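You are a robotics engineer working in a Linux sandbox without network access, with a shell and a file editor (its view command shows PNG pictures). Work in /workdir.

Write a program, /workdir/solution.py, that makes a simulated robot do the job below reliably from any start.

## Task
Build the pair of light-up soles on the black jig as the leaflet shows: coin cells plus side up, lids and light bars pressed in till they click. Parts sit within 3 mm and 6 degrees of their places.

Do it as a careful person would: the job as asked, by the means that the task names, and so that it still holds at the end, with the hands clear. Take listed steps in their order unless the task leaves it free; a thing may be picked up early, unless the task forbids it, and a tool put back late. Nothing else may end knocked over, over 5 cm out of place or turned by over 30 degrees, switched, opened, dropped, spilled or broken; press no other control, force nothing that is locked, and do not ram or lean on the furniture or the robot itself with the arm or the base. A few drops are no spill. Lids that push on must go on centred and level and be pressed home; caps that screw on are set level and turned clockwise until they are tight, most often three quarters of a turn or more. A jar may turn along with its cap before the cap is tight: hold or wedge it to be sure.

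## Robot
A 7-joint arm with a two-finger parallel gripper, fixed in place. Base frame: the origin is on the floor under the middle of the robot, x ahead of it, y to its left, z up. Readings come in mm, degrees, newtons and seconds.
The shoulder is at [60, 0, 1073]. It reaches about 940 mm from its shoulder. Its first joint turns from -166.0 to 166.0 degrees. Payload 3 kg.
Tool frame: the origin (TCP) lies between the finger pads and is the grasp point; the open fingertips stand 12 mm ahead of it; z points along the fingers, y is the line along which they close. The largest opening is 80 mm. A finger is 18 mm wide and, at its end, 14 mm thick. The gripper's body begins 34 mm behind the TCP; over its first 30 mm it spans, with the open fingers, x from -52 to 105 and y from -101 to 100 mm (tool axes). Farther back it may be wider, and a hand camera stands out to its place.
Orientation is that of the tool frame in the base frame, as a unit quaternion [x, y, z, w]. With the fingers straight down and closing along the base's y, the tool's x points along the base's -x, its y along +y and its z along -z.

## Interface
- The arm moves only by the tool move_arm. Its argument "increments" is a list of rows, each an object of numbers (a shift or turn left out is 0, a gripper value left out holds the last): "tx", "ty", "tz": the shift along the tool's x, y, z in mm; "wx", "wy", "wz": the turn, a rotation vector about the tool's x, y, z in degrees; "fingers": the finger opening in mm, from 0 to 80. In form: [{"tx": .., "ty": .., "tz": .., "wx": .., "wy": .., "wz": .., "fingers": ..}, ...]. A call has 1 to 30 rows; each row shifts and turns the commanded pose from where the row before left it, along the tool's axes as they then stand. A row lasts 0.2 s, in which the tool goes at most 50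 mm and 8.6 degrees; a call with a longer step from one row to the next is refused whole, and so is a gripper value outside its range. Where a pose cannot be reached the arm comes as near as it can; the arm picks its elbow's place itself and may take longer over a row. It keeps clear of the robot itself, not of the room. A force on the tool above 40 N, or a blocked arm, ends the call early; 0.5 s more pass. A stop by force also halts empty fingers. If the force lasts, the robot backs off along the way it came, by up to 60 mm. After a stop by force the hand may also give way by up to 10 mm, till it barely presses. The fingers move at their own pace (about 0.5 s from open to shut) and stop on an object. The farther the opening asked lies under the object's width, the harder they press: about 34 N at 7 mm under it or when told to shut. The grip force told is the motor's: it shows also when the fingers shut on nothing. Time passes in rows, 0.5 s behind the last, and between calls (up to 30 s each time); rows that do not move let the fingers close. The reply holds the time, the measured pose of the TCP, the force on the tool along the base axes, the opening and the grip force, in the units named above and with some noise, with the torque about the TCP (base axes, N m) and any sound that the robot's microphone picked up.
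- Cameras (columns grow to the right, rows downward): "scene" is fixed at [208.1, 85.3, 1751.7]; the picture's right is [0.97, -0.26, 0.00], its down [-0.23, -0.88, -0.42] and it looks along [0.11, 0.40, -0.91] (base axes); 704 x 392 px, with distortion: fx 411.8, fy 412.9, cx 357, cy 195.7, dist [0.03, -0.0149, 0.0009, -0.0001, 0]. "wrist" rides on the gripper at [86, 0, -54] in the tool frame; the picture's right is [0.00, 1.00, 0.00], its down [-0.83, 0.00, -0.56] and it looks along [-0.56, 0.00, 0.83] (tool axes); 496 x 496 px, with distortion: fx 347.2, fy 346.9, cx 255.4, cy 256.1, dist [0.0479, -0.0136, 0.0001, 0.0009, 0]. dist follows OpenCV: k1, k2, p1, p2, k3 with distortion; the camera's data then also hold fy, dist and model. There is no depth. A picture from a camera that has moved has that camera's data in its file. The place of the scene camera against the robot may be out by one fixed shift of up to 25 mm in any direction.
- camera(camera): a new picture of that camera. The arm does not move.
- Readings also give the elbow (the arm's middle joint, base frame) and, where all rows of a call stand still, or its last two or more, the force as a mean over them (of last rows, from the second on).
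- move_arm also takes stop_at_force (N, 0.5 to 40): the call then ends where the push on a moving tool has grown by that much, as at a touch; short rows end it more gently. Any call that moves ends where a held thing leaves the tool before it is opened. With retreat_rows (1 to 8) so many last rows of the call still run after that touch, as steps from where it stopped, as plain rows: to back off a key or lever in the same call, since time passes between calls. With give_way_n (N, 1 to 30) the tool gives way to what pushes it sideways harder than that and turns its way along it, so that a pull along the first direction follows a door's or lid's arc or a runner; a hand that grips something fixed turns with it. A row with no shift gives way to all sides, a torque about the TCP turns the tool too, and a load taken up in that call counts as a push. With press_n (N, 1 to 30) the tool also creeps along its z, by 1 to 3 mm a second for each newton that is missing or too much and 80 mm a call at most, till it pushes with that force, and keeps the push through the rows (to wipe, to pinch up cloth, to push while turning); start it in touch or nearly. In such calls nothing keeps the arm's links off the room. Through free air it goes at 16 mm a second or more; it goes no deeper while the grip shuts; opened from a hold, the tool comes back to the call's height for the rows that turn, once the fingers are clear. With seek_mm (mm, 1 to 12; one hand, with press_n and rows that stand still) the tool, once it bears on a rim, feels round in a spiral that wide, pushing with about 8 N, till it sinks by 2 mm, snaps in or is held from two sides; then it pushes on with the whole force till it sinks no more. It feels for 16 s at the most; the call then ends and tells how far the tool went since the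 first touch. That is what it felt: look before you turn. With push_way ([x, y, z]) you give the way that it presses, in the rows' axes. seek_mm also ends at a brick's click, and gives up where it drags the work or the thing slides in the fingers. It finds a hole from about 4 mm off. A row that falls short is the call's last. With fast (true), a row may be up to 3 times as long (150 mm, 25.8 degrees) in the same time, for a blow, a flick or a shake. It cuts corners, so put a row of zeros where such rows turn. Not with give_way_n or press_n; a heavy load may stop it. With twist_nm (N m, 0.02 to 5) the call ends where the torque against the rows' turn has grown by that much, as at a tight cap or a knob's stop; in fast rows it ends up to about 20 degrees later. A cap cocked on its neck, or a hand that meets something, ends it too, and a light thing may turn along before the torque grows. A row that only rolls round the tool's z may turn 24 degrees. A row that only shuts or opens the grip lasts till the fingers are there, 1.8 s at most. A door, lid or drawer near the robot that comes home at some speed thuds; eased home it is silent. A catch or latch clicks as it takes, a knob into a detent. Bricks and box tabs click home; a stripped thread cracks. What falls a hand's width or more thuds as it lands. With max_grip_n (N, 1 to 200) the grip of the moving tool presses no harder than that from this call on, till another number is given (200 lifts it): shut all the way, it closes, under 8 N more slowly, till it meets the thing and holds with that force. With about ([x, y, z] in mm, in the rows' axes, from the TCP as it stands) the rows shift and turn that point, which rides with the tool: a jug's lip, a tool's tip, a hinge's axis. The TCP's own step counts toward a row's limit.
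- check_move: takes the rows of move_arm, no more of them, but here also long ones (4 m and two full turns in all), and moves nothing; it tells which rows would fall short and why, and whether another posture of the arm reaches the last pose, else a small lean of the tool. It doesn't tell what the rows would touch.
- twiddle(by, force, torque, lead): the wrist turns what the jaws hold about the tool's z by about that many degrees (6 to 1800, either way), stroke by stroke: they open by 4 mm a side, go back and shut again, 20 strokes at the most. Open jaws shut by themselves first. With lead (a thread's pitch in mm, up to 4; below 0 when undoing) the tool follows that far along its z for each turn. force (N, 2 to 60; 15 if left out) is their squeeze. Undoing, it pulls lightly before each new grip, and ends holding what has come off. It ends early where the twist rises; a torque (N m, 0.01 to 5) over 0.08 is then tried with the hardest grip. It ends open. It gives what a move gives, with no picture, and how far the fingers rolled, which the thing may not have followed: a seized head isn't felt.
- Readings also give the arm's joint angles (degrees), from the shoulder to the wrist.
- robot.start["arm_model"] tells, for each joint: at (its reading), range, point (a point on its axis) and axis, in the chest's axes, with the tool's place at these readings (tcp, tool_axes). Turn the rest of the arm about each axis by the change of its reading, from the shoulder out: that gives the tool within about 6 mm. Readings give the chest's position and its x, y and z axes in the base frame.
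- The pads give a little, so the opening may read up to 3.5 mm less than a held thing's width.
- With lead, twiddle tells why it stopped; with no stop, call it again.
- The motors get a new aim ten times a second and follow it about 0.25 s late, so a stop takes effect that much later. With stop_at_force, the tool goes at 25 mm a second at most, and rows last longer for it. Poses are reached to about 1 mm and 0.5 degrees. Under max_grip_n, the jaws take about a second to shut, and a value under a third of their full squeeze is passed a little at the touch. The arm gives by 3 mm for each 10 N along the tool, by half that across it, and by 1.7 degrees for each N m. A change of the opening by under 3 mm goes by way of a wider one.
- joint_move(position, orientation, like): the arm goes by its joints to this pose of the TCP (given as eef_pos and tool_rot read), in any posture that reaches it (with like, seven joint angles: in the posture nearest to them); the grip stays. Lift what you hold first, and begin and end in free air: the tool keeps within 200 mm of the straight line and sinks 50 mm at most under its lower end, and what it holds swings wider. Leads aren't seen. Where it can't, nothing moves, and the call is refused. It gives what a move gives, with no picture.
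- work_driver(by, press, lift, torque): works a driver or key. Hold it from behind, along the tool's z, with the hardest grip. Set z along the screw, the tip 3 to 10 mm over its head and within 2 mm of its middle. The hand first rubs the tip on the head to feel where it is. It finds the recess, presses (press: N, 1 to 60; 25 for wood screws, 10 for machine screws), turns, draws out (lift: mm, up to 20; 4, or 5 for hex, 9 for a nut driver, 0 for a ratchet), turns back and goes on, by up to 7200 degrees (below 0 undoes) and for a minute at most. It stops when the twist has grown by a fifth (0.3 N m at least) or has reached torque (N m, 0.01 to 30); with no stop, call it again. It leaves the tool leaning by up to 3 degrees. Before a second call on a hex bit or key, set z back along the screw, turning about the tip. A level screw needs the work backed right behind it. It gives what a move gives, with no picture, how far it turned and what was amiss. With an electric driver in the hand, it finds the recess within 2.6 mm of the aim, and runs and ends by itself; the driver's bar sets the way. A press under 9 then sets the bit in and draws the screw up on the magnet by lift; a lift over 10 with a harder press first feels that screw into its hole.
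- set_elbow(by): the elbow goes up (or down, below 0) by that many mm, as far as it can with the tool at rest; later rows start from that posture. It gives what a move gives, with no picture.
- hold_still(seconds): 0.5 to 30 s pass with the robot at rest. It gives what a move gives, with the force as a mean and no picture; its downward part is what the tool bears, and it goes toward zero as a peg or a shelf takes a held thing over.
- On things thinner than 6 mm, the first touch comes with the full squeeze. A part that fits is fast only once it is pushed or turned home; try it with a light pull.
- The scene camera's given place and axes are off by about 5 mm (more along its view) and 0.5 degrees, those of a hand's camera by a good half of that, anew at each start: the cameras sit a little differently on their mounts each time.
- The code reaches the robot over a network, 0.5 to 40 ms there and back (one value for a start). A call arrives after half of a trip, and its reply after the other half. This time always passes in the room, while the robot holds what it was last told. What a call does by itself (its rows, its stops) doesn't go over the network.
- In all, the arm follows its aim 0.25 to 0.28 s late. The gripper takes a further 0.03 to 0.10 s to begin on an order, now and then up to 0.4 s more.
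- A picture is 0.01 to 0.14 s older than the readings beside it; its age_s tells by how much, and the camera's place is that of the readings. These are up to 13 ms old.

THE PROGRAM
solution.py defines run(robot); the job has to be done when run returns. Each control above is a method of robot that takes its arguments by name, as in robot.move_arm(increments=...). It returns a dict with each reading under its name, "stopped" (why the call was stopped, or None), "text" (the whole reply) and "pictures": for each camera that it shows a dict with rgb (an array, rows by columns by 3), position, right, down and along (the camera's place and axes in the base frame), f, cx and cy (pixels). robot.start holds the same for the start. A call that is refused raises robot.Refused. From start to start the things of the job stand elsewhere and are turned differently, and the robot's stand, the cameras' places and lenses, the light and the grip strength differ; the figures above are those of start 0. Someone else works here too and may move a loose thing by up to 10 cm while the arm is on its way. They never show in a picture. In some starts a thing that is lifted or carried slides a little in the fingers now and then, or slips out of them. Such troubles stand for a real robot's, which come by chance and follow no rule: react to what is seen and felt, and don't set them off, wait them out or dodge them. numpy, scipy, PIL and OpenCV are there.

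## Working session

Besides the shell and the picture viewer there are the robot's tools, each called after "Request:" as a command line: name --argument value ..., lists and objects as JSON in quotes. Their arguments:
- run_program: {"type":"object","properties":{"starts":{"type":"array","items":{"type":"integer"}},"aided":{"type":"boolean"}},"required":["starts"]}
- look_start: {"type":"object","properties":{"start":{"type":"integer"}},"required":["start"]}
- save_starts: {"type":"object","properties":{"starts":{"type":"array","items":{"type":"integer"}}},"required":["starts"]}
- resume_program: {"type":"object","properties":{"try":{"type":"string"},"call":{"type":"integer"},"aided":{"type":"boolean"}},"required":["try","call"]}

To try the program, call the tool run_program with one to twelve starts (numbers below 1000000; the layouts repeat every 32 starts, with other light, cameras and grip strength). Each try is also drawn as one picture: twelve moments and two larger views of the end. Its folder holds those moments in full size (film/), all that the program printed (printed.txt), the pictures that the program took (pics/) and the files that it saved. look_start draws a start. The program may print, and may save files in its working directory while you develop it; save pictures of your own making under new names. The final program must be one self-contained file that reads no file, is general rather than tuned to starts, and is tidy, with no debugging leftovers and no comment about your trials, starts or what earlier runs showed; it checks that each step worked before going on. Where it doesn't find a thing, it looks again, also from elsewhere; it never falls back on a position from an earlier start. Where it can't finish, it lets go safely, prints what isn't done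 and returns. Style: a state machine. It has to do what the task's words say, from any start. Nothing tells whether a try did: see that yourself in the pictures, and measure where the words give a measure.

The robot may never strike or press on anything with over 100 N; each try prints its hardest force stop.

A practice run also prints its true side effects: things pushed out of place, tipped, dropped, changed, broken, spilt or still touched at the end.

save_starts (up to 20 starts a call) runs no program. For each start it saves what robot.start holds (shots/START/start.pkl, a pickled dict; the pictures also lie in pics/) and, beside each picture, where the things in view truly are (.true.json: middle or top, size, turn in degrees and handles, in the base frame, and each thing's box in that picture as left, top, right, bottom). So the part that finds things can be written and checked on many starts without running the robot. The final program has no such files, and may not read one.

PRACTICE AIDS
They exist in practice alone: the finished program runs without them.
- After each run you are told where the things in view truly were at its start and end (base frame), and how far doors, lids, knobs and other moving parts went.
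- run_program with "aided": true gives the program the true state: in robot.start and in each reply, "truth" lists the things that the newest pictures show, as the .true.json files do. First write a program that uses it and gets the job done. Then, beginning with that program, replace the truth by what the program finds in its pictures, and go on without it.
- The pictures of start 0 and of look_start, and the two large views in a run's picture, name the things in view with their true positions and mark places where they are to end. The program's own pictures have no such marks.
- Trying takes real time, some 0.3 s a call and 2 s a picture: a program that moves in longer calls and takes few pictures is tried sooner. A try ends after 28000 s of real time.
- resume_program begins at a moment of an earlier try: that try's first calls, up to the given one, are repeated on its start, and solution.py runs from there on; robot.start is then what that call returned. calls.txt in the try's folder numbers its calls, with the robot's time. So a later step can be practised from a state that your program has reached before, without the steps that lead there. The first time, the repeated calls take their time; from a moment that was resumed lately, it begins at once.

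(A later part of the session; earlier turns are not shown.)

```bash
cd /workdir && cat src/a_geom.py src/b_shapes.py src/b_zkit.py
```

```text
from copy import copy
from functools import cached_property

import cv2
import numpy as np
from scipy.interpolate import CubicSpline
from scipy.ndimage import gaussian_filter1d
from scipy.optimize import least_squares
from scipy.spatial.transform import Rotation

# ---------------------------------------------------------------- geometry
# Lengths are in mm, angles in degrees; a pose is a 4 x 4 matrix.

UP = np.array([0.0, 0.0, 1.0])


def frame(place=(0, 0, 0), turn=(0, 0, 0)):
    """The pose with this origin and rotation vector."""
    pose = np.eye(4)
    pose[:3, :3] = cv2.Rodrigues(np.radians(np.asarray(turn, float)))[0]
    pose[:3, 3] = place
    return pose


def level(place, yaw=0.0):
    return frame(place, (0, 0, yaw))


def inverse(pose):
    return np.linalg.inv(pose)


def apply(pose, points):
    return np.asarray(points, float) @ pose[:3, :3].T + pose[:3, 3]


def shifted(pose, by):
    return frame(by) @ pose


def at_height(pose, z):
    return shifted(pose, (0, 0, z - pose[2, 3]))


def turn_of(pose):
    return Rotation.from_matrix(pose[:3, :3]).as_rotvec(degrees=True)


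def yaw_of(pose):
    return np.degrees(np.arctan2(-pose[0, 1], pose[1, 1]))


def tilt_of(pose):
    return np.degrees(np.arccos(np.clip(pose[2, 2], -1, 1)))


def wrap(angle, period=360.0):
    return (angle + period / 2) % period - period / 2


def unit(vectors):
    return vectors / (np.linalg.norm(vectors, axis=-1, keepdims=True) + 1e-12)


def gap(a, b):
    """The level distance between the origins of two poses."""
    return float(np.hypot(*(a[:2, 3] - b[:2, 3])))


def lifted(points, z):
    points = np.asarray(points, float)
    return np.concatenate([points, np.full(points.shape[:-1] + (1,), float(z))], -1)


def grid(xs, ys, zs):
    return np.stack(np.meshgrid(xs, ys, zs), -1).reshape(-1, 3).astype(float)


def lattice(aside, up, step):
    """Shifts of up to so much aside and up or down."""
    flat, upright = (step * np.arange(-round(reach / step), round(reach / step) + 1) for reach in (aside, up))
    return grid(flat, flat, upright)


def turn_between(a, b):
    """The least turn that takes one direction to another, as a pose."""
    axis = np.cross(a, b)
    return frame(turn=unit(axis) * np.degrees(np.arctan2(np.linalg.norm(axis), np.dot(a, b))))


def about(point, turn):
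    """A turn (a pose) about a point."""
    return frame(point) @ turn @ frame(-np.asarray(point))


def behind_box(eye, points, low, high):
    """Which of the points a box hides from the eye."""
    way = points - eye
    way = np.where(abs(way) < 1e-9, 1e-9, way)
    a, b = (np.asarray(low) - eye) / way, (np.asarray(high) - eye) / way
    enter, leave = np.minimum(a, b).max(-1), np.maximum(a, b).min(-1)
    return (enter < leave) & (enter < 1) & (leave > 0)


# ---------------------------------------------------------------- shapes


def rectangle(width, length, middle=(0, 0), step=1.0, corner=1.0):
    """Points and anticlockwise tangents along a rectangle, short of its corners."""
    corners = np.array([(-1, -1), (1, -1), (1, 1), (-1, 1)]) * (width / 2, length / 2) + middle
    points, tangents = [], []
    for a, b in zip(corners, np.roll(corners, -1, 0)):
        side, way = np.linalg.norm(b - a), unit(b - a)
        for s in np.linspace(corner, side - corner, max(3, int(side / step))):
            points.append(a + s * way)
            tangents.append(way)
    return np.array(points), np.array(tangents)


def circle(diameter, middle=(0, 0), step=1.0):
    angle = np.linspace(0, 2 * np.pi, int(np.pi * diameter / step), endpoint=False)
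    out = np.c_[np.cos(angle), np.sin(angle)]
    return out * diameter / 2 + middle, out[:, ::-1] * (-1, 1)


def smooth_loop(knots, count):
    curve = CubicSpline(np.arange(len(knots) + 1), np.vstack([knots, knots[:1]]), bc_type="periodic")
    at = np.linspace(0, len(knots), count, endpoint=False)
    return curve(at), unit(curve(at, 1))


class Shape:
    """A part's edges as points, each with its tangent and the normals of the two faces there."""

    def __init__(self):
        self.points, self.tangents, self.face_a, self.face_b = (np.zeros((0, 3)) for _ in range(4))
        self.crisp = np.zeros(0, bool)
        self.solids = []

    def _add(self, points, tangents, face_a, face_b, crisp):
        for name, rows in zip(("points", "tangents", "face_a", "face_b"), (points, tangents, face_a, face_b)):
            setattr(self, name, np.vstack([getattr(self, name), np.broadcast_to(rows, points.shape)]))
        self.crisp = np.r_[self.crisp, np.full(len(points), crisp)]
        return self

    def mark(self, loop, z, facing=UP):
        """A print or a pocket's rim on a level face."""
        return self._add(lifted(loop[0], z), lifted(loop[1], 0), facing, facing, True)

    def loft(self, loop_at, profile, crisp=()):
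        """A body with this profile of (inset, height), from its foot up.

        The rims whose numbers are in crisp also show inside the body's outline.
        """
        steps = np.vstack([(-1, 0), unit(np.diff(np.array(profile, float), axis=0)), (1, 0)])
        for number, (inset, z) in enumerate(profile):
            points, tangents = loop_at(inset)
            out = np.cross(lifted(tangents, 0), UP)
            below, above = (out * rise + UP * run for run, rise in steps[number:number + 2])
            self._add(lifted(points, z), lifted(tangents, 0), below, above, number in crisp)
        return self

    def disc(self, diameter, profile, crisp=()):
        return self.loft(lambda inset: circle(diameter - 2 * inset), profile, crisp)

    def block(self, width, length, profile, crisp=(), blunt=0.2):
        self.loft(lambda inset: rectangle(width - 2 * inset, length - 2 * inset), profile, crisp)
        full = [z for inset, z in profile if inset == 0]
        heights = np.arange(min(full) + 0.7, max(full) - 0.6, 1.0)
        for sx in (-1, 1):
            for sy in (-1, 1):
                corner = (sx * (width / 2 - blunt), sy * (length / 2 - blunt), 0)
                self._add(heights[:, None] * UP + corner, UP, (sx, 0, 0), (0, sy, 0), False)
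        self.solids.append((np.array([-width / 2, -length / 2, min(full)]) + 0.25,
                            np.array([width / 2, length / 2, max(full)]) - 0.25))
        return self

    def silhouette(self):
        """The same shape without the edges inside its outline, which the light may wipe out."""
        plain = copy(self)
        plain.crisp = np.zeros_like(self.crisp)
        return plain

    def visible(self, pose, view, shades=()):
        """Edges that show clearly: those of the outline, and crisp ones between two well-seen faces."""
        eye = apply(inverse(pose), view.eye)
        to_eye = unit(eye - self.points)
        a, b = (self.face_a * to_eye).sum(1), (self.face_b * to_eye).sum(1)
        seen = (np.maximum(a, b) > 0) & ((np.minimum(a, b) <= 0) | (self.crisp & (np.minimum(a, b) > 0.25)))
        for low, high in self.solids:
            seen &= ~behind_box(eye, self.points, low, high)
            seen &= self.crisp | ~behind_box(eye, self.points - 60 * to_eye, low, high)
        points = apply(pose, self.points)
        for where, low, high in shades:
            to_box = inverse(where)
            seen &= ~behind_box(apply(to_box, view.eye), apply(to_box, points), low, high)
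        return seen & view.sees(points)


# ---------------------------------------------------------------- the kit
# A part's frame lies in the middle of its foot, y along its length (a sole's toe is ahead).
# The jig's frame lies in the middle of its top face.

JIG_SIDE, JIG_THICK = 222.0, 10.0
SOLE_SEAT = 51.4
RIGHT_OUTLINE = np.array([
    (-1.90, -88.94), (6.60, -88.13), (14.46, -85.23), (20.83, -79.31), (25.14, -70.66),
    (27.18, -59.29), (27.41, -45.64), (27.39, -31.57), (27.95, -17.86), (29.96, -4.20),
    (32.50, 9.65), (34.83, 23.51), (35.53, 36.54), (34.15, 48.65), (30.94, 60.42), (25.65, 71.72),
    (17.48, 81.38), (6.80, 87.01), (-4.13, 88.95), (-14.22, 87.39), (-23.06, 81.64),
    (-29.67, 72.14), (-33.45, 60.61), (-35.19, 48.53), (-35.33, 36.49), (-33.55, 23.68),
    (-30.52, 9.88), (-27.84, -4.03), (-26.74, -17.83), (-26.89, -31.57), (-27.41, -45.67),
    (-27.43, -59.24), (-25.85, -70.39), (-22.20, -78.62), (-16.80, -84.30), (-9.93, -87.46)])


def sole_outline(side, count=120):
    """side: -1 for the left sole, 1 for the right one."""
    return smooth_loop((RIGHT_OUTLINE * (side, 1))[::side], count)


OUTLINES = (np.vstack([sole_outline(side)[0] + (side * SOLE_SEAT, 0) for side in (-1, 1)]),
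            np.vstack([sole_outline(side)[1] for side in (-1, 1)]))
# Strokes of the letters L and R and of the caption, with their widths.
JIG_PRINT = [([(-58, 10), (-58, -11), (-43, -11)], 5),
             ([(42, -11), (42, 10), (57, 9), (57, 1), (50, -1), (59, -11)], 5),
             ([(-41, -104), (41, -104)], 4)]
PINS = [(-72.9, -89.0), (-31.5, -89.2), (-92.7, 42.3), (-12.2, 31.9), (-80.5, 78.7), (-26.2, 87.1),
        (72.9, -89.0), (31.5, -89.2), (93.5, 33.8), (12.0, 41.9), (80.5, 78.7), (26.2, 87.1)]
HEEL, OUTER_SLOT, INNER_SLOT, FOREFOOT = np.array([(0.1, -58.6), (16.55, -6.7), (-16.35, -6.7), (-1.4, 45.1)])
SOLE_TOP, POST_TOP = 22.0, 17.0


class Kind:
    """A kind of part.

    period: the turn after which it looks the same (0: round).
    grip: where the fingertips take it, as (y, height over its foot, width there).
    seated: the edges to go by once it is built in, where they are not its usual ones.
    """

    def __init__(self, name, colour, size, period, grip=(0, 0, 0), shape=None, outline=None, seated=None):
        self.name, self.colour, self.period = name, colour, period
        self.shape, self.seated, self.is_sole = shape, seated or shape, outline is not None
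        self.size = np.array(size, float)
        self.grip_y, self.grip_z, self.grip_width = grip
        self.middle = self.size * UP / 2
        self.low, self.high = self.middle - self.size / 2, self.middle + self.size / 2
        self.outline = (outline or (rectangle(*size[:2], step=3, corner=0) if period else circle(size[0], step=2)))[0]
        self.hull = np.vstack([lifted(self.outline, 0), lifted(self.outline, size[2])])
        self.radius = np.linalg.norm(self.outline, axis=1).max()
        self.rim = int(self.radius) + 30
        inside = np.zeros((4 * self.rim + 1, 4 * self.rim + 1), np.uint8)
        cv2.fillPoly(inside, [np.round(2 * (self.outline + self.rim)).astype(np.int32)], 1)
        self.field = (cv2.distanceTransform(1 - inside, cv2.DIST_L2, 5) - cv2.distanceTransform(inside, cv2.DIST_L2, 5)) / 2

    def aside(self, local):
        """How far points in its frame lie outside its outline."""
        near = np.clip(local[..., :2], -self.rim, self.rim)
        cell = np.round(2 * (near + self.rim)).astype(int)
        return self.field[cell[..., 1], cell[..., 0]] + np.linalg.norm(local[..., :2] - near, axis=-1)

    def lowest(self, pose):
        return apply(pose, self.hull)[:, 2].min()


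def sole_kind(name, side):
    shape, mirror = Shape(), (side, 1)
    for rim in (rectangle(30.3, 36.2, HEEL * mirror), rectangle(10.0, 44.9, OUTER_SLOT * mirror),
                rectangle(10.0, 44.9, INNER_SLOT * mirror), circle(39.1, FOREFOOT * mirror), sole_outline(side)):
        shape.mark(rim, SOLE_TOP)
    return Kind(name, "white", (71, 178.6, SOLE_TOP), 360, (-22, 11.5, 58), shape, sole_outline(side))


def bar_kind(colour):
    shape = Shape().block(8.9, 43.7, [(2.0, 0), (0, 1.7), (0, 12.1), (0.85, 12.9)])
    for y in (-14, 0, 14):
        shape.mark(rectangle(4.3, 4.3, (0, y)), 13.3)
    return Kind(colour + " light bar", colour, (8.9, 43.7, 13.3), 180, (0, 5, 8.9), shape)


JIG = Kind("jig", "black", (JIG_SIDE, JIG_SIDE, JIG_THICK), 360)
PIN = Kind("pin", None, (8, 8, 13), 0)
SOLES = {-1: sole_kind("left sole", -1), 1: sole_kind("right sole", 1)}
CASE = Kind("battery case", "black", (28.7, 34.7, 15.6), 180, (0, 5, 28.7),
            Shape().block(28.66, 34.65, [(1.16, 0), (0, 1.73), (0, 10.76)])
            .block(24.96, 31.25, [(0, 9.76), (0, 14.2), (0.9, 15.56)]).mark(circle(21.24), 15.56),
            seated=Shape().mark(circle(21.24), 15.56).mark(circle(7.93, step=0.4), 11.95))
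CELL = Kind("coin cell", None, (20, 20, 3.1), 0, (0, 0.6, 20),
            Shape().disc(20.0, [(0, 0.78), (0, 3.1)], crisp=(1,)))
BOARD = Kind("parts board", "wood", (39.5, 59.1, 7.6), 180,
             shape=Shape().block(39.5, 59.1, [(0, 0.55), (0, 7.6)], crisp=(1,)))
LID = Kind("battery lid", "yellow", (28.9, 34.8, 8.5), 180, (0, 3.0, 28.9),
           Shape().block(28.87, 34.8, [(0, 0), (0, 8.5)], crisp=(0, 1)).mark(rectangle(25.6, 31.6), 0, -UP))
RED_BAR, BLUE_BAR = bar_kind("red"), bar_kind("blue")
PAD = Kind("forefoot pad", "green", (38, 38, 11.7), 0, (0, 4, 38),
           Shape().disc(38.0, [(1.44, 0), (0, 2.5), (0, 9.7), (0.22, 10.0), (10, 11.3)], crisp=(0,)))
KINDS = [*SOLES.values(), CASE, BOARD, LID, RED_BAR, BLUE_BAR, PAD]


class Step:
    """One part of the leaflet's plan: it goes into the part of the step 'on', its foot at this offset.

    depth: how far it sinks from where it may first touch; rim: how deep its foot ends under the fingers' level.
    """

    def __init__(self, kind, side, on, place, height, clicks=False, depth=None):
        self.kind, self.on, self.clicks = kind, on, clicks
        self.offset = level((place[0] * side, place[1], height))
        self.name = kind.name if on is None else f"{kind.name} in the {SOLES[side].name}"
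        self.rim = on.kind.size[2] - height if on else 0.0
        self.depth = depth or self.rim
        self.part = None
        self.effort, self.placings, self.jammed = 0, 0, False


def leaflet():
    """The steps in their order, each for the left and then the right sole."""
    sides = []
    for side in (-1, 1):
        sole = Step(SOLES[side], side, None, (SOLE_SEAT, 0), JIG_THICK, depth=PIN.size[2])
        case = Step(CASE, side, sole, HEEL, 8.7)
        sides.append([sole, case, Step(CELL, side, case, (0, 0), 12.0),
                      Step(LID, side, sole, HEEL, 20.0, clicks=True, depth=4.3),
                      Step(RED_BAR, side, sole, OUTER_SLOT, 13.9, clicks=True),
                      Step(BLUE_BAR, side, sole, INNER_SLOT, 13.9, clicks=True),
                      Step(PAD, side, sole, FOREFOOT, 15.7)])
    return [step for pair in zip(*sides) for step in pair]
```

```bash
cd /workdir && cat src/c_view.py src/d_jig.py src/d_parts.py
```

```text
# ---------------------------------------------------------------- pictures


def camera_pose(picture):
    u, _, vt = np.linalg.svd(np.array([picture[k] for k in ("right", "down", "along")], float).T)
    pose = frame(picture["position"])
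    pose[:3, :3] = u @ vt
    return pose


class View:
    """A picture with its camera; for the hand camera also the tool's pose and opening."""

    def __init__(self, picture, tool=None, opening=None):
        self.rgb = np.asarray(picture["rgb"], np.float32)
        self.told = camera_pose(picture)
        self.pose = self.told
        self.focal = np.array([picture["f"], picture.get("fy", picture["f"])], float)
        self.middle = np.array([picture["cx"], picture["cy"]], float)
        self.dist = np.array(picture.get("dist", np.zeros(5)), float)
        self.size = np.array(self.rgb.shape[1::-1])
        self.tool, self.opening = tool, opening
        self.masks, self._slopes = {}, {}

    @property
    def eye(self):
        return self.pose[:3, 3]

    def project(self, points):
        q = (points - self.eye) @ self.pose[:3, :3]
        depth = np.maximum(q[..., 2], 1e-3)
        x, y = np.clip(q[..., 0] / depth, -1.5, 1.5), np.clip(q[..., 1] / depth, -1.5, 1.5)
        k1, k2, p1, p2, k3 = self.dist
        r = x * x + y * y
        s = np.minimum(r, 2.0)
        gain = 1 + s * (k1 + s * (k2 + s * k3))
        u = x * gain + 2 * p1 * x * y + p2 * (r + 2 * x * x)
        v = y * gain + 2 * p2 * x * y + p1 * (r + 2 * y * y)
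        return np.stack([u, v], -1) * self.focal + self.middle

    def on_plane(self, pixels, z):
        """Where the rays through these pixels meet the level plane at height z."""
        matrix = np.diag([*self.focal, 1.0])
        matrix[:2, 2] = self.middle
        flat = cv2.undistortPoints(np.asarray(pixels, float).reshape(-1, 1, 2), matrix, self.dist)
        rays = lifted(flat[:, 0], 1) @ self.pose[:3, :3].T
        return self.eye + rays * ((z - self.eye[2]) / np.minimum(rays[:, 2:], -1e-3))

    def sees(self, points, border=4):
        """Which points lie in the picture and not behind a finger."""
        pixels = self.project(points)
        seen = ((pixels > border) & (pixels < self.size - 1 - border)).all(-1)
        if self.tool is not None:
            to_tool = inverse(self.tool)
            eye, local = apply(to_tool, self.eye), apply(to_tool, points)
            out = np.array([0, self.opening / 2, 0])
            for mirror in ((1, 1, 1), (1, -1, 1)):
                for low, high in FINGER_SHADE:
                    seen &= ~behind_box(eye * mirror, local * mirror, low + out, high + out)
        return seen

    def colours(self, pixels, image=None):
        """The picture's values, or those of an image of its size, at these pixels."""
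        image = self.rgb if image is None else image
        flat = np.asarray(pixels, np.float32).reshape(-1, 2)
        grid = np.resize(flat, (len(flat) // 256 + 1, 256, 2))
        got = cv2.remap(image, grid, None, cv2.INTER_LINEAR, borderMode=cv2.BORDER_REPLICATE)
        return got.reshape(-1, *image.shape[2:])[:len(flat)].reshape(pixels.shape[:-1] + image.shape[2:])

    @cached_property
    def tint(self):
        """For each pixel, the logarithms of red over green and of blue over green."""
        logs = np.log(cv2.GaussianBlur(self.rgb, None, 0.8) + 4)
        return logs[..., ::2] - logs[..., 1:2]

    def slopes(self, colour=None):
        """For each pixel, the products of the slopes along rows and columns: of the picture or of a mask."""
        if colour not in self._slopes:
            image, blur = (self.rgb, 0.7) if colour is None else (np.dstack([self.masks[colour]] * 3) * 90, 1.5)
            smooth = cv2.GaussianBlur(image, None, blur)
            du, dv = (cv2.Sobel(smooth, -1, *order, scale=1 / 8) for order in ((1, 0), (0, 1)))
            self._slopes[colour] = np.dstack([(du * du).sum(2), 2 * (du * dv).sum(2), (dv * dv).sum(2)])
        return self._slopes[colour]

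    def sort_colours(self, table_tint):
        """Sets masks: which pixels show the bare table, and which each colour of the kit."""
        like_table = np.linalg.norm(self.tint - table_tint, axis=2) < 0.07
        light = self.rgb[..., 1]
        if like_table.sum() > 5000:
            table_tint, light = np.median(self.tint[like_table], 0), light / np.median(light[like_table])
        else:
            light = light / 160
        red, blue = np.moveaxis(self.tint, 2, 0)
        redder, bluer = np.moveaxis(self.tint - table_tint, 2, 0)
        grey = (bluer > 0.1) & (np.hypot(red, blue) < 0.2)
        masks = {
            "table": (abs(redder) < 0.045) & (bluer < 0.065) & (bluer > -0.11) & (light > 0.35),
            "white": grey & (light > 0.95),
            "black": (grey & (light < 0.7)) | (light < 0.3),
            "wood": (redder > 0.045) & (red < 0.4) & (blue < -0.1) & (blue > -3 * red),
            "yellow": (bluer < -0.13) & (red > -0.1) & (red < -0.28 * blue),
            "green": (red < -0.15) & (blue < -0.2) & (light > 0.4),
            "red": (red > 0.22) & (blue > -0.5 * red),
            "blue": (red < -0.12) & (blue > 0.18),
            "copper": (red > 0.22) & (blue < -0.25)}
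        self.masks = {name: mask.astype(np.float32) for name, mask in masks.items()}

    def across(self, points, tangents, reach):
        """Colour profiles across lines: their middles, normals, offsets in pixels, colours."""
        pixels = self.project(points)
        normals = unit(self.project(points + 0.1 * tangents) - pixels)[:, ::-1] * (1, -1)
        offsets = np.arange(-reach, reach + 0.01, PROFILE_STEP)
        return pixels, normals, offsets, self.colours(pixels[:, None] + normals[:, None] * offsets[:, None])


PROFILE_STEP = 0.25
FINGER_SHADE = [((-12, -2, -10), (12, 18, 14)), ((-14, 0, -25), (14, 30, -4)), ((-16, 0, -45), (16, 50, -20))]


def peaks(response, offsets, reach):
    """For each row, the offset and height of the best peak within reach (height 0: none)."""
    inner = response[:, 1:-1]
    is_peak = (inner >= response[:, :-2]) & (inner > response[:, 2:]) & (abs(offsets[1:-1]) <= reach)
    best = (inner * is_peak * (1 - 0.5 * (offsets[1:-1] / reach) ** 2)).argmax(1)
    rows = np.arange(len(best))
    a, b, c = response[rows, best], response[rows, best + 1], response[rows, best + 2]
    fine = np.clip(0.5 * (a - c) / np.minimum(a - 2 * b + c, -1e-9), -1, 1)
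    return offsets[best + 1] + fine * PROFILE_STEP, b * is_peak[rows, best]


def find_edges(view, points, tangents, reach):
    """The picture's edges near these model edges: pixels, normals and steepness."""
    pixels, normals, offsets, profile = view.across(points, tangents, reach + 2.5)
    slope = gaussian_filter1d(profile, 0.6 / PROFILE_STEP, axis=1, order=1, mode="nearest") / PROFILE_STEP
    offset, strength = peaks(np.linalg.norm(slope, axis=2), offsets, reach)
    shadow_gain = np.sqrt(110 / np.clip(profile.mean((1, 2)), 28, 110))
    return pixels + normals * offset[:, None], normals, strength * shadow_gain


EDGE_FLOOR = 6.0


def fit(shape, pose, views, slack, reaches=(6, 3, 2, 1.5), axes=None, shades=()):
    """Moves a shape until its edges lie on those of the pictures.

    slack: how far the pose may be out along and about the axes (the base's unless given).
    shades: (pose, low, high) of boxes that may hide it.
    Returns the pose and the share of its visible edges that the pictures bear out.
    """
    axes = np.eye(3) if axes is None else axes
    slack = np.asarray(slack, float)
    start, change, support = pose, np.zeros(6), 0.0
    for reach in reaches:
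        matches, count = [], 0
        for view in views:
            seen = shape.visible(pose, view, shades)
            count += seen.sum()
            if seen.any():
                pixels, normals, strength = find_edges(
                    view, apply(pose, shape.points[seen]), shape.tangents[seen] @ pose[:3, :3].T, reach)
                found = strength > EDGE_FLOOR
                trust = np.minimum(strength[found] / 25, 1) ** 2
                matches.append((view, shape.points[seen][found], pixels[found], normals[found], trust))
        if sum(len(m[1]) for m in matches) < 12:
            return pose, 0.0
        for scale in (reach / 2, reach / 3, reach / 4):
            rows, misses = [], []
            for view, local, pixels, normals, _ in matches:
                points = apply(pose, local)
                at = view.project(points)
                pull = np.stack([((view.project(points + 0.1 * e) - at) * normals).sum(1) * 10
                                 for e in np.eye(3)], 1)
                rows.append(np.c_[pull @ axes, np.radians(np.cross(points - pose[:3, 3], pull)) @ axes])
                misses.append(((pixels - at) * normals).sum(1))
            rows, miss = np.vstack(rows) * slack, np.hstack(misses)
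            weight = 2 * np.hstack([m[4] for m in matches]) / (1 + (miss / scale) ** 2)
            change += np.linalg.solve(rows.T * weight @ rows + np.eye(6), rows.T @ (weight * miss) - change)
            move = change * slack
            pose = frame(start[:3, 3] + axes @ move[:3], axes @ move[3:]) @ shifted(start, -start[:3, 3])
        support = (abs(miss) < 0.9).sum() / count
    return pose, support


def edge_scores(shape, poses, shifts, views, shades=(), colour=None):
    """For each pose and each shift of it, how well the shape's edges lie along those of the pictures."""
    scores = np.zeros((len(poses), len(shifts)))
    for row, pose in zip(scores, poses):
        count = 10
        for view in views:
            chosen = np.flatnonzero(shape.visible(pose, view, shades))
            chosen = chosen[::len(chosen) // 60 + 1]
            if len(chosen):
                points = apply(pose, shape.points[chosen])
                v, u = unit(view.project(points + 0.1 * shape.tangents[chosen] @ pose[:3, :3].T)
                            - view.project(points)).T * [[-1], [1]]
                slopes = view.colours(view.project(points + shifts[:, None]), view.slopes(colour))
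                across = np.maximum((slopes * np.c_[u * u, u * v, v * v]).sum(2), 0)
                whole = slopes[..., 0] + slopes[..., 2] + 1e-6
                row += ((across / whole) ** 4 * np.sqrt(across / (across + 200))).sum(1)
                count += len(chosen)
        row /= count
    return scores


def search(shape, poses, shifts, views, shades=(), colour=None):
    """The poses, best first, each with its best shift."""
    scores = edge_scores(shape, poses, shifts, views, shades, colour)
    return [shifted(poses[n], shifts[scores[n].argmax()]) for n in np.argsort(-scores.max(1))]


# ---------------------------------------------------------------- the jig and the hand camera's mount


def plan_view(view, pose, half, scale, image=None):
    """A level square about a pose, seen from above (rows along y), and where it is in sight."""
    steps = np.arange(-half, half + 0.01, scale)
    points = apply(pose, lifted(np.stack(np.meshgrid(steps, steps), -1), 0))
    return view.colours(view.project(points), image), view.sees(points, 1)


def jig_drawing(half, scale, yaw=0.0):
    """How bright the empty jig and the table round it look from above."""
    count = len(np.arange(-half, half + 0.01, scale))
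    sheet = np.full((4 * count, 4 * count), 160, np.uint8)

    def dots(points):
        turned = apply(level((half, half, 0), yaw), lifted(points, 0))[:, :2]
        return [np.round(turned * 4 / scale + 1.5).astype(np.int32)]

    cv2.fillPoly(sheet, dots(rectangle(JIG_SIDE, JIG_SIDE)[0]), 70)
    for line, width in [(OUTLINES[0][:120], 1.3), (OUTLINES[0][120:], 1.3)] + JIG_PRINT:
        cv2.polylines(sheet, dots(line), False, 220, max(1, round(width * 4 / scale)))
    return cv2.resize(sheet, (count, count), interpolation=cv2.INTER_AREA).astype(np.float32)


def fine_detail(image):
    return cv2.GaussianBlur(image, None, 1.0) - cv2.GaussianBlur(image, None, 3.0)


def find_jig(view, height):
    """The jig's rough pose in a picture and how well its print matches there (0 to 1)."""
    half, scale = 1000, 6.0
    colours, seen = plan_view(view, level((0, 0, height)), half, scale)
    grey = np.minimum(colours.mean(-1), 180)
    grey = np.where(seen, grey, 115).astype(np.float32)
    turns = np.arange(0, 90, 5)
    scores = np.array([cv2.matchTemplate(grey, jig_drawing(150, scale, yaw), cv2.TM_CCOEFF_NORMED)
                       for yaw in turns])
    best_score = scores.max(0) * seen[25:-25, 25:-25]
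    print_ = fine_detail(jig_drawing(100, 2.0))
    best = (0.0, None)
    for _ in range(4):
        row, column = np.unravel_index(best_score.argmax(), best_score.shape)
        cv2.circle(best_score, (int(column), int(row)), 9, 0, -1)
        place = (column * scale + 150 - half, row * scale + 150 - half, height)
        for yaw in turns[scores[:, row, column].argmax()] + np.add.outer((0, 90, 180, 270), (-6, -3, 0, 3, 6)).ravel():
            near = fine_detail(plan_view(view, level(place, yaw), 136, 2.0)[0].mean(-1))
            _, score, _, at = cv2.minMaxLoc(cv2.matchTemplate(near, print_, cv2.TM_CCOEFF_NORMED))
            if score > best[0]:
                best = (score, level(place, yaw) @ level((2 * at[0] - 36, 2 * at[1] - 36, 0)))
    return best[1], best[0]


def find_lines(view, jig, reach):
    """The printed outlines in a picture: their points in the jig's frame, pixels and normals."""
    local = lifted(OUTLINES[0], 0)
    points = apply(jig, local)
    pixels, normals, offsets, profile = view.across(points, lifted(OUTLINES[1], 0) @ jig[:3, :3].T, reach + 4)
    ridge = -gaussian_filter1d(profile.mean(2), 1 / PROFILE_STEP, axis=1, order=2, mode="nearest")
    offset, strength = peaks(ridge / PROFILE_STEP ** 2, offsets, reach)
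    found = view.sees(points, 8) & (strength > max(4, 0.4 * np.median(strength)))
    return local[found], (pixels + normals * offset[:, None])[found], normals[found]


def calibrate(views, jig):
    """From pictures of the empty jig: its pose, the camera's error on its mount, and the misfit (px)."""
    slack = np.r_[5, 5, 5, 1, 1, 1, 50, 50, 50, 20, np.tile([0.15] * 3 + [0.04] * 3, len(views))]
    values = np.zeros(len(slack))

    def set_up(x):
        x = x * slack
        for view, own in zip(views, x[10:].reshape(-1, 6) + x[:6]):
            view.pose = view.told @ frame(own[:3], own[3:])
        return jig @ level(x[6:9], x[9])

    def misses(x, lines):
        pose = set_up(x)
        return np.hstack([((view.project(apply(pose, local)) - pixels) * normals).sum(1)
                          for view, (local, pixels, normals) in zip(views, lines)])

    def cost(x, lines, scale):
        miss = misses(x, lines)
        return np.r_[np.sign(miss) * 0.5 * np.sqrt(np.log1p((miss / scale) ** 2)), x]

    for reach in (14, 7, 3, 2):
        pose = set_up(values)
        lines = [find_lines(view, pose, reach) for view in views]
        values = least_squares(cost, values, args=(lines, reach / 5), max_nfev=8).x
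    miss = abs(misses(values, lines))
    misfit = np.median(miss) if len(miss) > 80 * len(views) else np.inf
    return set_up(values), frame(*(values * slack)[:6].reshape(2, 3)), misfit


# ---------------------------------------------------------------- finding parts


def spots(kind, views, middle, half, most=6):
    """Rough poses at which the pictures show the colour and outline of a kind, on middle's level."""
    scale = 4.0 if kind.is_sole else 2.0
    plane = shifted(middle, 0.8 * kind.size * UP)
    plans = [plan_view(view, plane, half, scale, view.masks[kind.colour]) for view in views]
    plan = (sum(mask * seen for mask, seen in plans) / (sum(seen for _, seen in plans) + 1e-3)).astype(np.float32)
    rim = int(np.hypot(*kind.size[:2]) / 2 / scale) + 6
    yaws = np.arange(0, kind.period or 1, 6 if kind.is_sole else 15)
    scores = []
    for yaw in yaws:
        inside = np.zeros((2 * rim + 1, 2 * rim + 1), np.uint8)
        dots = apply(level((0, 0, 0), yaw), lifted(kind.outline, 0))[:, :2] / scale + rim
        cv2.fillPoly(inside, [np.round(dots).astype(np.int32)], 1)
        away = cv2.distanceTransform(1 - inside, cv2.DIST_L2, 3)
        ring = (away > 1.5) & (away < 5)
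        scores.append(cv2.filter2D(plan, -1, (inside / inside.sum() - ring / ring.sum()).astype(np.float32)))
    best, best_yaw = np.max(scores, 0), yaws[np.argmax(scores, 0)]
    found = []
    while best.max() > 0.3 and len(found) < most:
        row, column = np.unravel_index(best.argmax(), best.shape)
        found.append((best.max(), middle @ level((column * scale - half, row * scale - half, 0), best_yaw[row, column])))
        cv2.circle(best, (int(column), int(row)), int(max(30, 0.8 * kind.size[0]) / scale), 0, -1)
    return found


def nearest_views(views, pose, kind, count=3):
    corners = apply(pose, lifted(kind.outline[::3], kind.size[2]))
    whole = [view for view in views if view.sees(corners).mean() > 0.8]
    return sorted(whole, key=lambda view: np.linalg.norm(view.eye - pose[:3, 3]))[:count]


def pin_down(kind, views, rough):
    """The pose of a part that lies flat near a rough pose, and how well the pictures bear it out."""
    views = nearest_views(views, rough, kind)
    yaws = {0: [0], 180: range(0, 180, 10), 360: np.add.outer((0, 180), (-6, -3, 0, 3, 6)).ravel()}[kind.period]
    tries = search(kind.shape, [rough @ level((0, 0, 0), yaw) for yaw in yaws], lattice(6, 0, 1.5), views[:2])
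    fits = [fit(kind.shape, pose, views, (3, 3, 0.2, 0.1, 0.1, 8), (3, 2, 1.5)) for pose in tries[:3]]
    return max(fits, key=lambda result: result[1])


def colour_share(colour, points, views):
    """How many of the points show a colour, in the picture where they are most."""
    return max((view.colours(view.project(points[view.sees(points)]), view.masks[colour]).mean()
                for view in views if view.sees(points).any()), default=0.0)


def identify(kind, views, middle, half):
    """The poses of the parts of a kind that stand upright on the bare table, the surest first."""
    found = []
    for score, rough in spots(kind, views, middle, half, 12):
        bare = colour_share("table", apply(rough, lifted(kind.outline * (1 + 20 / kind.size[:2]), 0)), views)
        if bare > 0.45:
            pose, support = pin_down(kind, views, rough)
            merit = score + 2 * support + bare / 2
            if merit > 2.2 and (support > 0.82 or not kind.is_sole):
                found.append((merit, pose))
    return [pose for _, pose in sorted(found, key=lambda pair: -pair[0])]


def looks_right(kind, pose, views):
    """Whether the colours bear a part out; an empty well, which has a cell's outline, shows its contact."""
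    if kind is CELL:
        return colour_share("copper", apply(pose, lattice(4, 0, 1)), views) < 0.15
    inner = np.vstack([lifted(kind.outline * share, 0.85 * kind.size[2]) for share in (0.55, 0.8)])
    return colour_share(kind.colour, apply(pose, inner), views) > 0.3


def shows_print(pose, views):
    """Whether the face of a cell that looks up carries the plus sign."""
    face = pose @ level(CELL.size * UP * (pose[2, 2] > 0))
    disc = cv2.getStructuringElement(cv2.MORPH_ELLIPSE, (65, 65))
    shades = []
    for view in views:
        grey = plan_view(view, face, 8, 0.25)[0].mean(-1) + 2
        shades.append(grey / cv2.morphologyEx(grey, cv2.MORPH_CLOSE, np.ones((17, 17), np.uint8)))
    return ((np.median(shades, 0) < 0.65) & (disc > 0)).sum() / 16 > 5


def rests(kind, step):
    """The ways in which a part can lie on something level, its middle at the origin."""
    ways = [((0, turn, 0), kind.period or step) for turn in (0, 180)] + [((0, 90, 0), 360)]
    if kind.period and kind.size[1] < 40:
        ways.append(((90, 0, 0), 360))
    return [level((0, 0, 0), yaw) @ frame(turn=turn) @ frame(-kind.middle)
            for turn, period in ways[:1 if kind.is_sole else None] for yaw in range(0, period, step)]


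LEANS = [frame(turn=apply(level((0, 0, 0), way), (lean, 0, 0)))
         for lean, count in ((18, 6), (38, 10), (60, 12)) for way in np.arange(count) * 360 / count]


def comb(kind, views, places, most=6):
    """Middles at which pictures may show a part that rests on one of these places, by its edges alone."""
    poses = rests(kind, 15)[:1 if kind is CELL else None]
    scores, looks = np.zeros((len(poses), len(places))), np.full(len(places), 0.5)
    for view in views:
        seen = view.sees(places, 12)
        if seen.any():
            origin = places[seen][np.linalg.norm(view.project(places[seen]) - view.middle, axis=1).argmin()]
            resting = [shifted(pose, origin - kind.lowest(pose) * UP) for pose in poses]
            scores[:, seen] += edge_scores(kind.shape, resting, places[seen] - origin, [view])
            looks += seen
    scores /= looks
    found = []
    for _ in range(most):
        pose, place = np.unravel_index(scores.argmax(), scores.shape)
        found.append(places[place] - kind.lowest(poses[pose]) * UP)
        scores[:, np.linalg.norm((places - places[place])[:, :2], axis=1) < 12] = 0
    return found


def locate(kind, views, middle, shades=(), leaning=False):
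    """The pose of a part that lies in any way with its middle near a point, and the support for it."""
    colour = None if kind is CASE else kind.colour
    poses = rests(kind, 4 if kind.is_sole else 15 if leaning else 10)
    if leaning:
        leans = LEANS[:6] if kind.is_sole else LEANS[:16] if kind.period else LEANS
        poses += [lean @ pose for lean in leans for pose in poses[:None if kind.period else 2]]
    shifts = lattice(10 if kind.is_sole else 5, 7.5, 2.5) if colour else lattice(3, 6, 1.5)
    best = (-np.inf, None, 0.0)
    tries = search(kind.shape, [shifted(pose, middle) for pose in poses], shifts, views, shades, colour)
    # The outline says little about which face is up, so the best pose is also tried rolled over.
    rolled = [tries[0] @ about(kind.middle, frame(turn=(0, turn, 0))) for turn in (90, 180, 270) if not kind.is_sole]
    for guess in tries[:12] + rolled:
        pose, support = fit(kind.shape, guess, views, (3, 3, 3, 10, 10, 10), (5, 4, 3, 2, 1.5), shades=shades)
        merit = (support - 0.45) * sum(kind.shape.visible(pose, view, shades).sum() for view in views)
        if support > 0 and merit > best[0] and looks_right(kind, pose, views):
            best = (merit, pose, support)
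    return best[1:]


def settle(kind, pose, views, ground):
    """A located part's pose, made flat on the ground where it nearly is, and a cell's turned as its print shows."""
    if kind is CELL and (pose[2, 2] > 0) != shows_print(pose, views):
        pose = pose @ about(kind.middle, frame(turn=(0, 180, 0)))
    up = pose[2, :3]
    face = np.sign(up) * (abs(up) == abs(up).max())
    flat = pose @ about(kind.middle, turn_between(face, up))
    drop = kind.lowest(flat) - ground
    if face @ up < 0.99 or abs(drop) > 2:
        return pose
    return fit(kind.shape, shifted(flat, -drop * UP), views, (2, 2, 0.01, 0.01, 0.01, 4), (3, 2, 1.5))[0]
```

```bash
cd /workdir && cat src/e_arm.py src/f_bench.py
```

```text
# ---------------------------------------------------------------- the arm

FINGERTIP = 12.0
TWIST_RANGE = (-100.0, 208.0)


def hand_pose(place, heading, pitch=0.0):
    """Fingers down, the camera looking toward heading; pitch swings the fingers that way."""
    return level(place, heading) @ frame(turn=(0, 180 - pitch, 0))


class Arm:
    """Moves and pictures. aim is the pose that the tool scatters about, as judged from the readings."""

    def __init__(self, robot):
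        self.robot = robot
        self.reading = robot.start
        self.heard = ""
        self.aim, self.samples = self.tool, 1
        model = robot.start["arm_model"]
        joints = np.array(model["point"], float)
        self.shoulder = np.array(robot.start["chest position"]) + joints[1]
        self.span = np.linalg.norm(joints[3] - joints[1]) + np.linalg.norm(joints[5] - joints[3])
        wrist = (joints[5] - model["tcp"]) @ self.tool[:3, :3]
        self.wrist_aside, self.wrist_back = np.hypot(*wrist[:2]), -wrist[2]
        self.pairs = [(self.tool, camera_pose(robot.start["pictures"]["wrist"]))]
        self.mount_error = np.eye(4)
        self.learn_mount()

    @property
    def tool(self):
        return frame(self.reading["eef_pos"], Rotation.from_quat(self.reading["tool_rot"]).as_rotvec(degrees=True))

    @property
    def opening(self):
        return self.reading["opening"]

    @property
    def force(self):
        return np.array(self.reading["contact_force"], float)

    def learn_mount(self):
        """Splits the camera's told poses into a place on the tool and a fixed shift of the readings."""
        rows = np.vstack([np.c_[tool[:3, :3], np.eye(3)] for tool, _ in self.pairs] + [0.4 * np.eye(6)[3:]])
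        sides = np.hstack([told[:3, 3] - tool[:3, 3] for tool, told in self.pairs] + [np.zeros(3)])
        place, self.reading_shift = np.linalg.lstsq(rows, sides, rcond=None)[0].reshape(2, 3)
        turns = Rotation.from_matrix([tool[:3, :3].T @ told[:3, :3] for tool, told in self.pairs])
        self.mount = frame(place, turns.mean().as_rotvec(degrees=True))

    def correct(self, view):
        told = shifted(view.told, -self.reading_shift)
        view.pose, view.tool = told @ self.mount_error, told @ inverse(self.mount)
        return view

    def look(self):
        view = View(self.robot.camera(camera="wrist")["pictures"]["wrist"], opening=self.opening)
        self.pairs.append((self.tool, view.told))
        return self.correct(view)

    def overview(self):
        return View(self.robot.camera(camera="scene")["pictures"]["scene"])

    def bearing(self, place):
        return np.degrees(np.arctan2(place[1] - self.shoulder[1], place[0] - self.shoulder[0]))

    def twist(self, pose):
        """The hand's heading against the arm's, in the turn that the wrist can take."""
        middle = np.mean(TWIST_RANGE)
        return wrap(yaw_of(pose) - self.bearing(pose[:3, 3]) - middle) + middle

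    def wrist(self, pose):
        axis = pose[:3, 2]
        back = pose[:3, 3] - self.wrist_back * axis
        inward = self.shoulder - back
        return back + self.wrist_aside * unit(inward - axis * (inward @ axis))

    def reaches(self, pose, spare=11.0):
        return (0.36 * self.span < np.linalg.norm(self.wrist(pose) - self.shoulder) < self.span - spare
                and TWIST_RANGE[0] < self.twist(pose) < TWIST_RANGE[1])

    def drawn_in(self, pose, by=0.0):
        """The pose moved toward the robot by so much where there is room, and as far as its reach demands."""
        out = (pose[:3, 3] - self.shoulder) * (1, 1, 0)
        beyond = np.linalg.norm(self.wrist(pose) - self.shoulder) - (self.span - 11.0)
        return shifted(pose, -unit(out) * max(0, min(by, np.linalg.norm(out) - 400), 1.1 * beyond))

    def view_pose(self, target, heading, slant, distance):
        """The tool's pose from which the camera faces a target, slant degrees off the vertical."""
        along = self.mount[:3, 2]
        pose = hand_pose((0, 0, 0), heading, slant + np.degrees(np.arctan2(along[0], along[2])))
        return shifted(pose, target - apply(pose, self.mount[:3, 3] + distance * along))

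    def arc(self, start, end, step=45.0):
        """Poses from start to end that swing round the shoulder and keep the wrist in its range."""
        ends = np.array([(self.bearing(p[:3, 3]), np.hypot(*(p[:2, 3] - self.shoulder[:2])), p[2, 3], self.twist(p))
                         for p in (start, end)])
        leans = [level((0, 0, 0), -yaw_of(p)) @ shifted(p, -p[:3, 3]) for p in (start, end)]
        lean = turn_of(inverse(leans[0]) @ leans[1])
        swing, out, up, twist = ends[1] - ends[0]
        length = np.linalg.norm([np.radians(swing) * ends[:, 1].max(), out, up])
        count = int(max(length / step, (abs(swing + twist) + np.linalg.norm(lean)) / 8.2)) + 1
        poses = []
        for share in np.linspace(0, 1, count + 1)[1:]:
            bearing, radius, z, twist = ends[0] + share * (ends[1] - ends[0])
            poses.append(self.drawn_in(level((*self.shoulder[:2], z), bearing) @ level((radius, 0, 0), twist)
                                       @ leans[0] @ frame(turn=share * lean)))
        return poses[:-1] + [end]

    @staticmethod
    def line(start, end, step=45.0):
        way, turn = end[:3, 3] - start[:3, 3], turn_of(inverse(start) @ end)
        count = int(max(np.linalg.norm(way) / step, np.linalg.norm(turn) / 8.2)) + 1
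        return [shifted(start, share * way) @ frame(turn=share * turn) for share in np.linspace(0, 1, count + 1)[1:]]

    def send(self, rows, **options):
        """Runs rows; returns why they were stopped, or None."""
        for first in range(0, len(rows), 30):
            self.reading = self.robot.move_arm(increments=rows[first:first + 30], **options)
            self.heard += str(self.reading.get("heard") or "")
            if self.reading["stopped"]:
                break
        return self.reading["stopped"]

    def follow(self, poses, fingers=None, rest=1, **options):
        """Takes the tool through these poses; returns why it was stopped, or None."""
        rows = []
        for before, after in zip([self.aim] + poses, poses):
            step = inverse(before) @ after
            rows.append(dict(zip(("tx", "ty", "tz", "wx", "wy", "wz"), map(float, [*step[:3, 3], *turn_of(step)]))))
        if fingers is not None:
            rows[0]["fingers"] = float(fingers)
        stopped = self.send(rows + [{"tz": 0.0}] * rest, **options)
        steady = "give_way_n" in options and "press_n" not in options and not stopped
        self.samples = min(self.samples + 1, 3) if steady else 1
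        miss = inverse(poses[-1]) @ self.tool
        self.aim = poses[-1] @ frame(miss[:3, 3] / self.samples, turn_of(miss) / self.samples)
        return stopped

    def move(self, pose, step=45.0, **options):
        return self.follow(self.line(self.aim, pose, step), **options)

    def ease(self, pose, step=6.0, give=12.0, **options):
        """A short, yielding move for work close to things."""
        return self.move(pose, step, rest=0, give_way_n=give, **options)

    def home_in(self, pose, within, **options):
        """Eases to a pose until the tool stands right over it."""
        for _ in range(7):
            stopped = self.ease(pose, **options)
            if stopped or gap(self.tool, pose) < within:
                break
        return stopped

    def grip(self, *openings):
        self.send([{"fingers": float(np.clip(opening, 0, 80))} for opening in openings] + [{"tz": 0.0}])


# ---------------------------------------------------------------- room to move


class Part:
    """A part and where it is. base: the part that bears it, if any."""

    def __init__(self, kind, pose, base=None):
        self.kind, self.pose, self.base = kind, pose, base
        self.built_in = False

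    @property
    def middle(self):
        return apply(self.pose, self.kind.middle)

    @property
    def stack(self):
        """The part and all that bear it."""
        return [self] + (self.base.stack if self.base else [])

    def distance(self, points, stretch=1.0):
        """From each point to the part; a gap above it counts stretch times."""
        local = apply(inverse(self.pose), points)
        aside, beyond = self.kind.aside(local), np.maximum(local[..., 2] - self.kind.size[2], -local[..., 2])
        distance = np.hypot(np.maximum(aside, 0), np.maximum(beyond, 0)) + np.minimum(np.maximum(aside, beyond), 0)
        return np.maximum(distance, stretch * (points[..., 2] - apply(self.pose, self.kind.hull)[:, 2].max()))


def opened(mask, size):
    return cv2.morphologyEx(mask.astype(np.uint8), cv2.MORPH_OPEN, np.ones((size, size), np.uint8))


class Bench:
    """How high the other things on the table stand, carved from where pictures show its bare top."""

    HALF, SCALE = 720, 4.0
    LEVELS = (0, 8, 16, 26, 38, 52, 68, 90, 120, 160, 210, 280)
    SHEET_AREA, SHEET_SLOPE = 25000, 2.2

    def __init__(self, views, top, parts):
        self.top = top
        steps = np.arange(-self.HALF, self.HALF + 0.01, self.SCALE)
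        self.cells = apply(top, lifted(np.stack(np.meshgrid(steps, steps), -1), 0))
        sights = [(view, self._clear_pixels(view, parts)) for view in views]
        solid = self._carve(np.ones(self.cells.shape[:2], bool), sights, 0)
        bare = cv2.connectedComponents(opened(~solid, 5))[1]
        table = (bare == bare[len(steps) // 2, len(steps) // 2]).astype(np.uint8)
        cv2.fillConvexPoly(table, cv2.convexHull(cv2.findNonZero(table)), 1)
        self.inland = self._distances(table == 0)
        solid &= self.inland > 12

        # Large things behind the jig are leaflets, which lean back from their front edge.
        _, labels, stats, middles = cv2.connectedComponentsWithStats(solid.astype(np.uint8))
        is_sheet = ((stats[:, cv2.CC_STAT_AREA] * self.SCALE ** 2 > self.SHEET_AREA)
                    & (middles[:, 1] * self.SCALE - self.HALF > JIG_SIDE))
        sheets = solid & is_sheet[labels]
        solid &= ~sheets
        self.solids = []
        for z in self.LEVELS[:-1]:
            solid = self._carve(solid, sights, z)
            back = int(z / self.SHEET_SLOPE / self.SCALE)
            leaning = cv2.dilate(np.roll(sheets, back, 0).astype(np.uint8), np.ones((1, back // 4 * 2 + 1), np.uint8))
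            self.solids.append(solid | (sheets & (leaning > 0)))
        self.asides = [self._distances(solid) for solid in self.solids]

    def clear(self, part):
        """Takes a part that has since been recognised out of the map."""
        elsewhere = np.linalg.norm((self.cells - part.middle)[..., :2], axis=2) > part.kind.radius + 8
        self.solids = [solid & elsewhere for solid in self.solids]
        self.asides = [self._distances(solid) for solid in self.solids]

    @staticmethod
    def _clear_pixels(view, parts):
        pixels = view.masks["table"].astype(np.uint8)
        for part in parts:
            corners = apply(part.pose, grid(*zip(part.kind.low - 3, part.kind.high + 3)))
            if view.sees(np.vstack([corners, part.middle])).any():
                cv2.fillConvexPoly(pixels, cv2.convexHull(np.round(view.project(corners)).astype(np.int32)), 1)
        return opened(pixels, 5).astype(np.float32)

    def _carve(self, solid, sights, z):
        solid = solid.copy()
        for view, clear in sights:
            points = self.cells[solid] + z * UP
            solid[solid] = ~(view.sees(points) & (view.colours(view.project(points), clear) > 0.9))
        return opened(solid, 3) > 0

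    def _distances(self, solid):
        return np.minimum(cv2.distanceTransform((~solid).astype(np.uint8), cv2.DIST_L2, 5), 200) * self.SCALE

    def _index(self, points):
        cell = np.round((apply(inverse(self.top), points)[..., :2] + self.HALF) / self.SCALE).astype(int)
        cell = np.clip(cell, 0, len(self.cells) - 1)
        return cell[..., 1], cell[..., 0]

    def distance(self, points):
        """From each point to the nearest of those things."""
        index, z = self._index(points), points[..., 2] - self.top[2, 3]
        return np.min([np.hypot(aside[index], np.maximum(z - top, 0))
                       for aside, top in zip(self.asides, self.LEVELS[1:])], 0)

    def edge_distance(self, points):
        return self.inland[self._index(points)]


HAND_BODY = np.vstack([grid((-26, 0, 26), np.linspace(-101, 101, 15), (-35,)),
                       grid((-33, 33), np.linspace(-101, 101, 15), (-55, -100)),
                       grid((-52,), np.linspace(-45, 45, 7), (-45, -72, -100)),
                       grid((55, 75, 95), np.linspace(-30, 30, 5), (-47,)),
                       grid((70, 105), np.linspace(-30, 30, 5), (-58, -90)),
                       *[lifted(circle(110, step=20)[0], z) for z in (-135, -170, -210, -250, -290)]])
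BODY_MARGIN, WRIST_RADIUS = 3.0, 65.0


def finger_points(opening):
    side = np.array([(x, opening / 2 + out, z) for x in (-9, 0, 9)
                     for out, z in ((0, 12), (7, 12), (14, 12), (15, 2), (19, -10), (24, -22), (27, -33))])
    return np.vstack([side, side * (1, -1, 1)])


class Room:
    """What is known of the table, and ways for the hand among it."""

    def __init__(self, arm, jig):
        self.arm = arm
        self.jig = Part(JIG, shifted(jig, -JIG_THICK * UP))
        self.pins = [Part(PIN, jig @ level((x, y, 0))) for x, y in PINS]
        self.table = self.jig.pose[2, 3]
        self.parts = []
        self.bench = None

    def chart(self, views):
        self.bench = Bench(views, self.jig.pose, [self.jig] + self.parts)

    def relocate(self, part, pose):
        """Gives a part a new pose; what it bears goes along."""
        change = pose @ inverse(part.pose)
        for other in self.parts:
            if part in other.stack:
                other.pose = change @ other.pose

    def board_under(self, cell):
        return next((part for part in self.parts if part.kind is BOARD and gap(part.pose, cell.pose) < 6), None)

    def ground(self, points):
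        """The height at which something comes to rest over each of these points."""
        height = np.full(points.shape[:-1], self.table)
        for part in [self.jig] + self.parts:
            local = apply(inverse(part.pose), points)
            tops = np.where(part.kind.aside(local) < 0, part.kind.size[2], -np.inf)
            if part.kind is BOARD:
                tops = np.where(np.linalg.norm(local[..., :2], axis=-1) < 5, POST_TOP, tops)
            height = np.maximum(height, part.pose[2, 3] + tops)
        return height

    def distance(self, points, ignore=(), stretch=1.0):
        """From each point to the nearest thing on the table."""
        distance = self.bench.distance(points)
        for part in [self.jig] + self.pins + self.parts:
            near = np.linalg.norm(points - part.middle, axis=1) < part.kind.radius + 80
            if part not in ignore and near.any():
                distance[near] = np.minimum(distance[near], part.distance(points[near], stretch))
        return distance

    def clearance(self, poses, opening, ignore=(), load=np.zeros((0, 3)), working=False):
        """The least room round the hand in any of the poses.

        Fingers and load may touch what is in ignore. A working hand needs little room below it.
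        """
        body = np.vstack([apply(pose, HAND_BODY) for pose in poses])
        tips = np.vstack([apply(pose, np.vstack([finger_points(opening), load])) for pose in poses])
        wrists = np.array([self.arm.wrist(pose) for pose in poses])
        over_table = 8 * (body[:, 2].min() - self.table - 0.5) if working else min(body[:, 2].min(), tips[:, 2].min()) - self.table
        return min(over_table, self.distance(body).min() - BODY_MARGIN, self.bench.distance(wrists).min() - WRIST_RADIUS,
                   self.distance(tips, ignore, 20 if working else 1).min())

    def route(self, goal, opening, load=np.zeros((0, 3)), step=40.0):
        """Poses that lead to the goal: the most direct way with room to spare, else the roomiest."""
        arm, start = self.arm, self.arm.aim
        need = min(10, self.clearance([start, goal], opening, load=load) - 1)
        best = None
        for rise, draw in [(None, 0)] + [(r, d) for r in (0, 40, 100, 180, 280) for d in (0, 70, 160)]:
            if rise is None:
                legs = [(arm.arc, start, goal)]
            else:
                z = min(max(start[2, 3], goal[2, 3]) + rise, self.table + 420)
                a, b = (arm.drawn_in(at_height(pose, z), draw) for pose in (start, goal))
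                legs = [(arm.line, start, a), (arm.arc, a, b), (arm.line, b, goal)]
            room = self.clearance([pose for way, a, b in legs for pose in way(a, b, 15)], opening, load=load)
            if best is None or room > best[0]:
                best = (room, legs)
            if room >= need:
                break
        return [pose for way, a, b in best[1] for pose in way(a, b, step)]

    def vantage(self, target, turn, slant, distance):
        """A free pose that shows the target, near the one asked; turn counts from the arm's bearing."""
        changes = grid(np.arange(-120, 121, 20), np.arange(-24, 41, 8), (0, 40, 90, 160, 260))
        for more_turn, more_slant, farther in changes[np.argsort(abs(changes) @ (1, 1.5, 0.6), kind="stable")]:
            pose = self.arm.view_pose(target, self.arm.bearing(target) + turn + more_turn,
                                      slant + more_slant, distance + farther)
            if not (0 <= slant + more_slant <= 60 and self.arm.reaches(pose, 20)):
                continue
            if self.bench is None:
                if pose[2, 3] > self.table + SAFE_HEIGHT:
                    return pose
            else:
                sight = np.linspace(target, apply(pose, self.arm.mount[:3, 3]), 20)[3:]
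                if self.clearance([pose], 80) > 12 and self.bench.distance(sight).min() > 0:
                    return pose
        return None


SAFE_HEIGHT = 290.0
```

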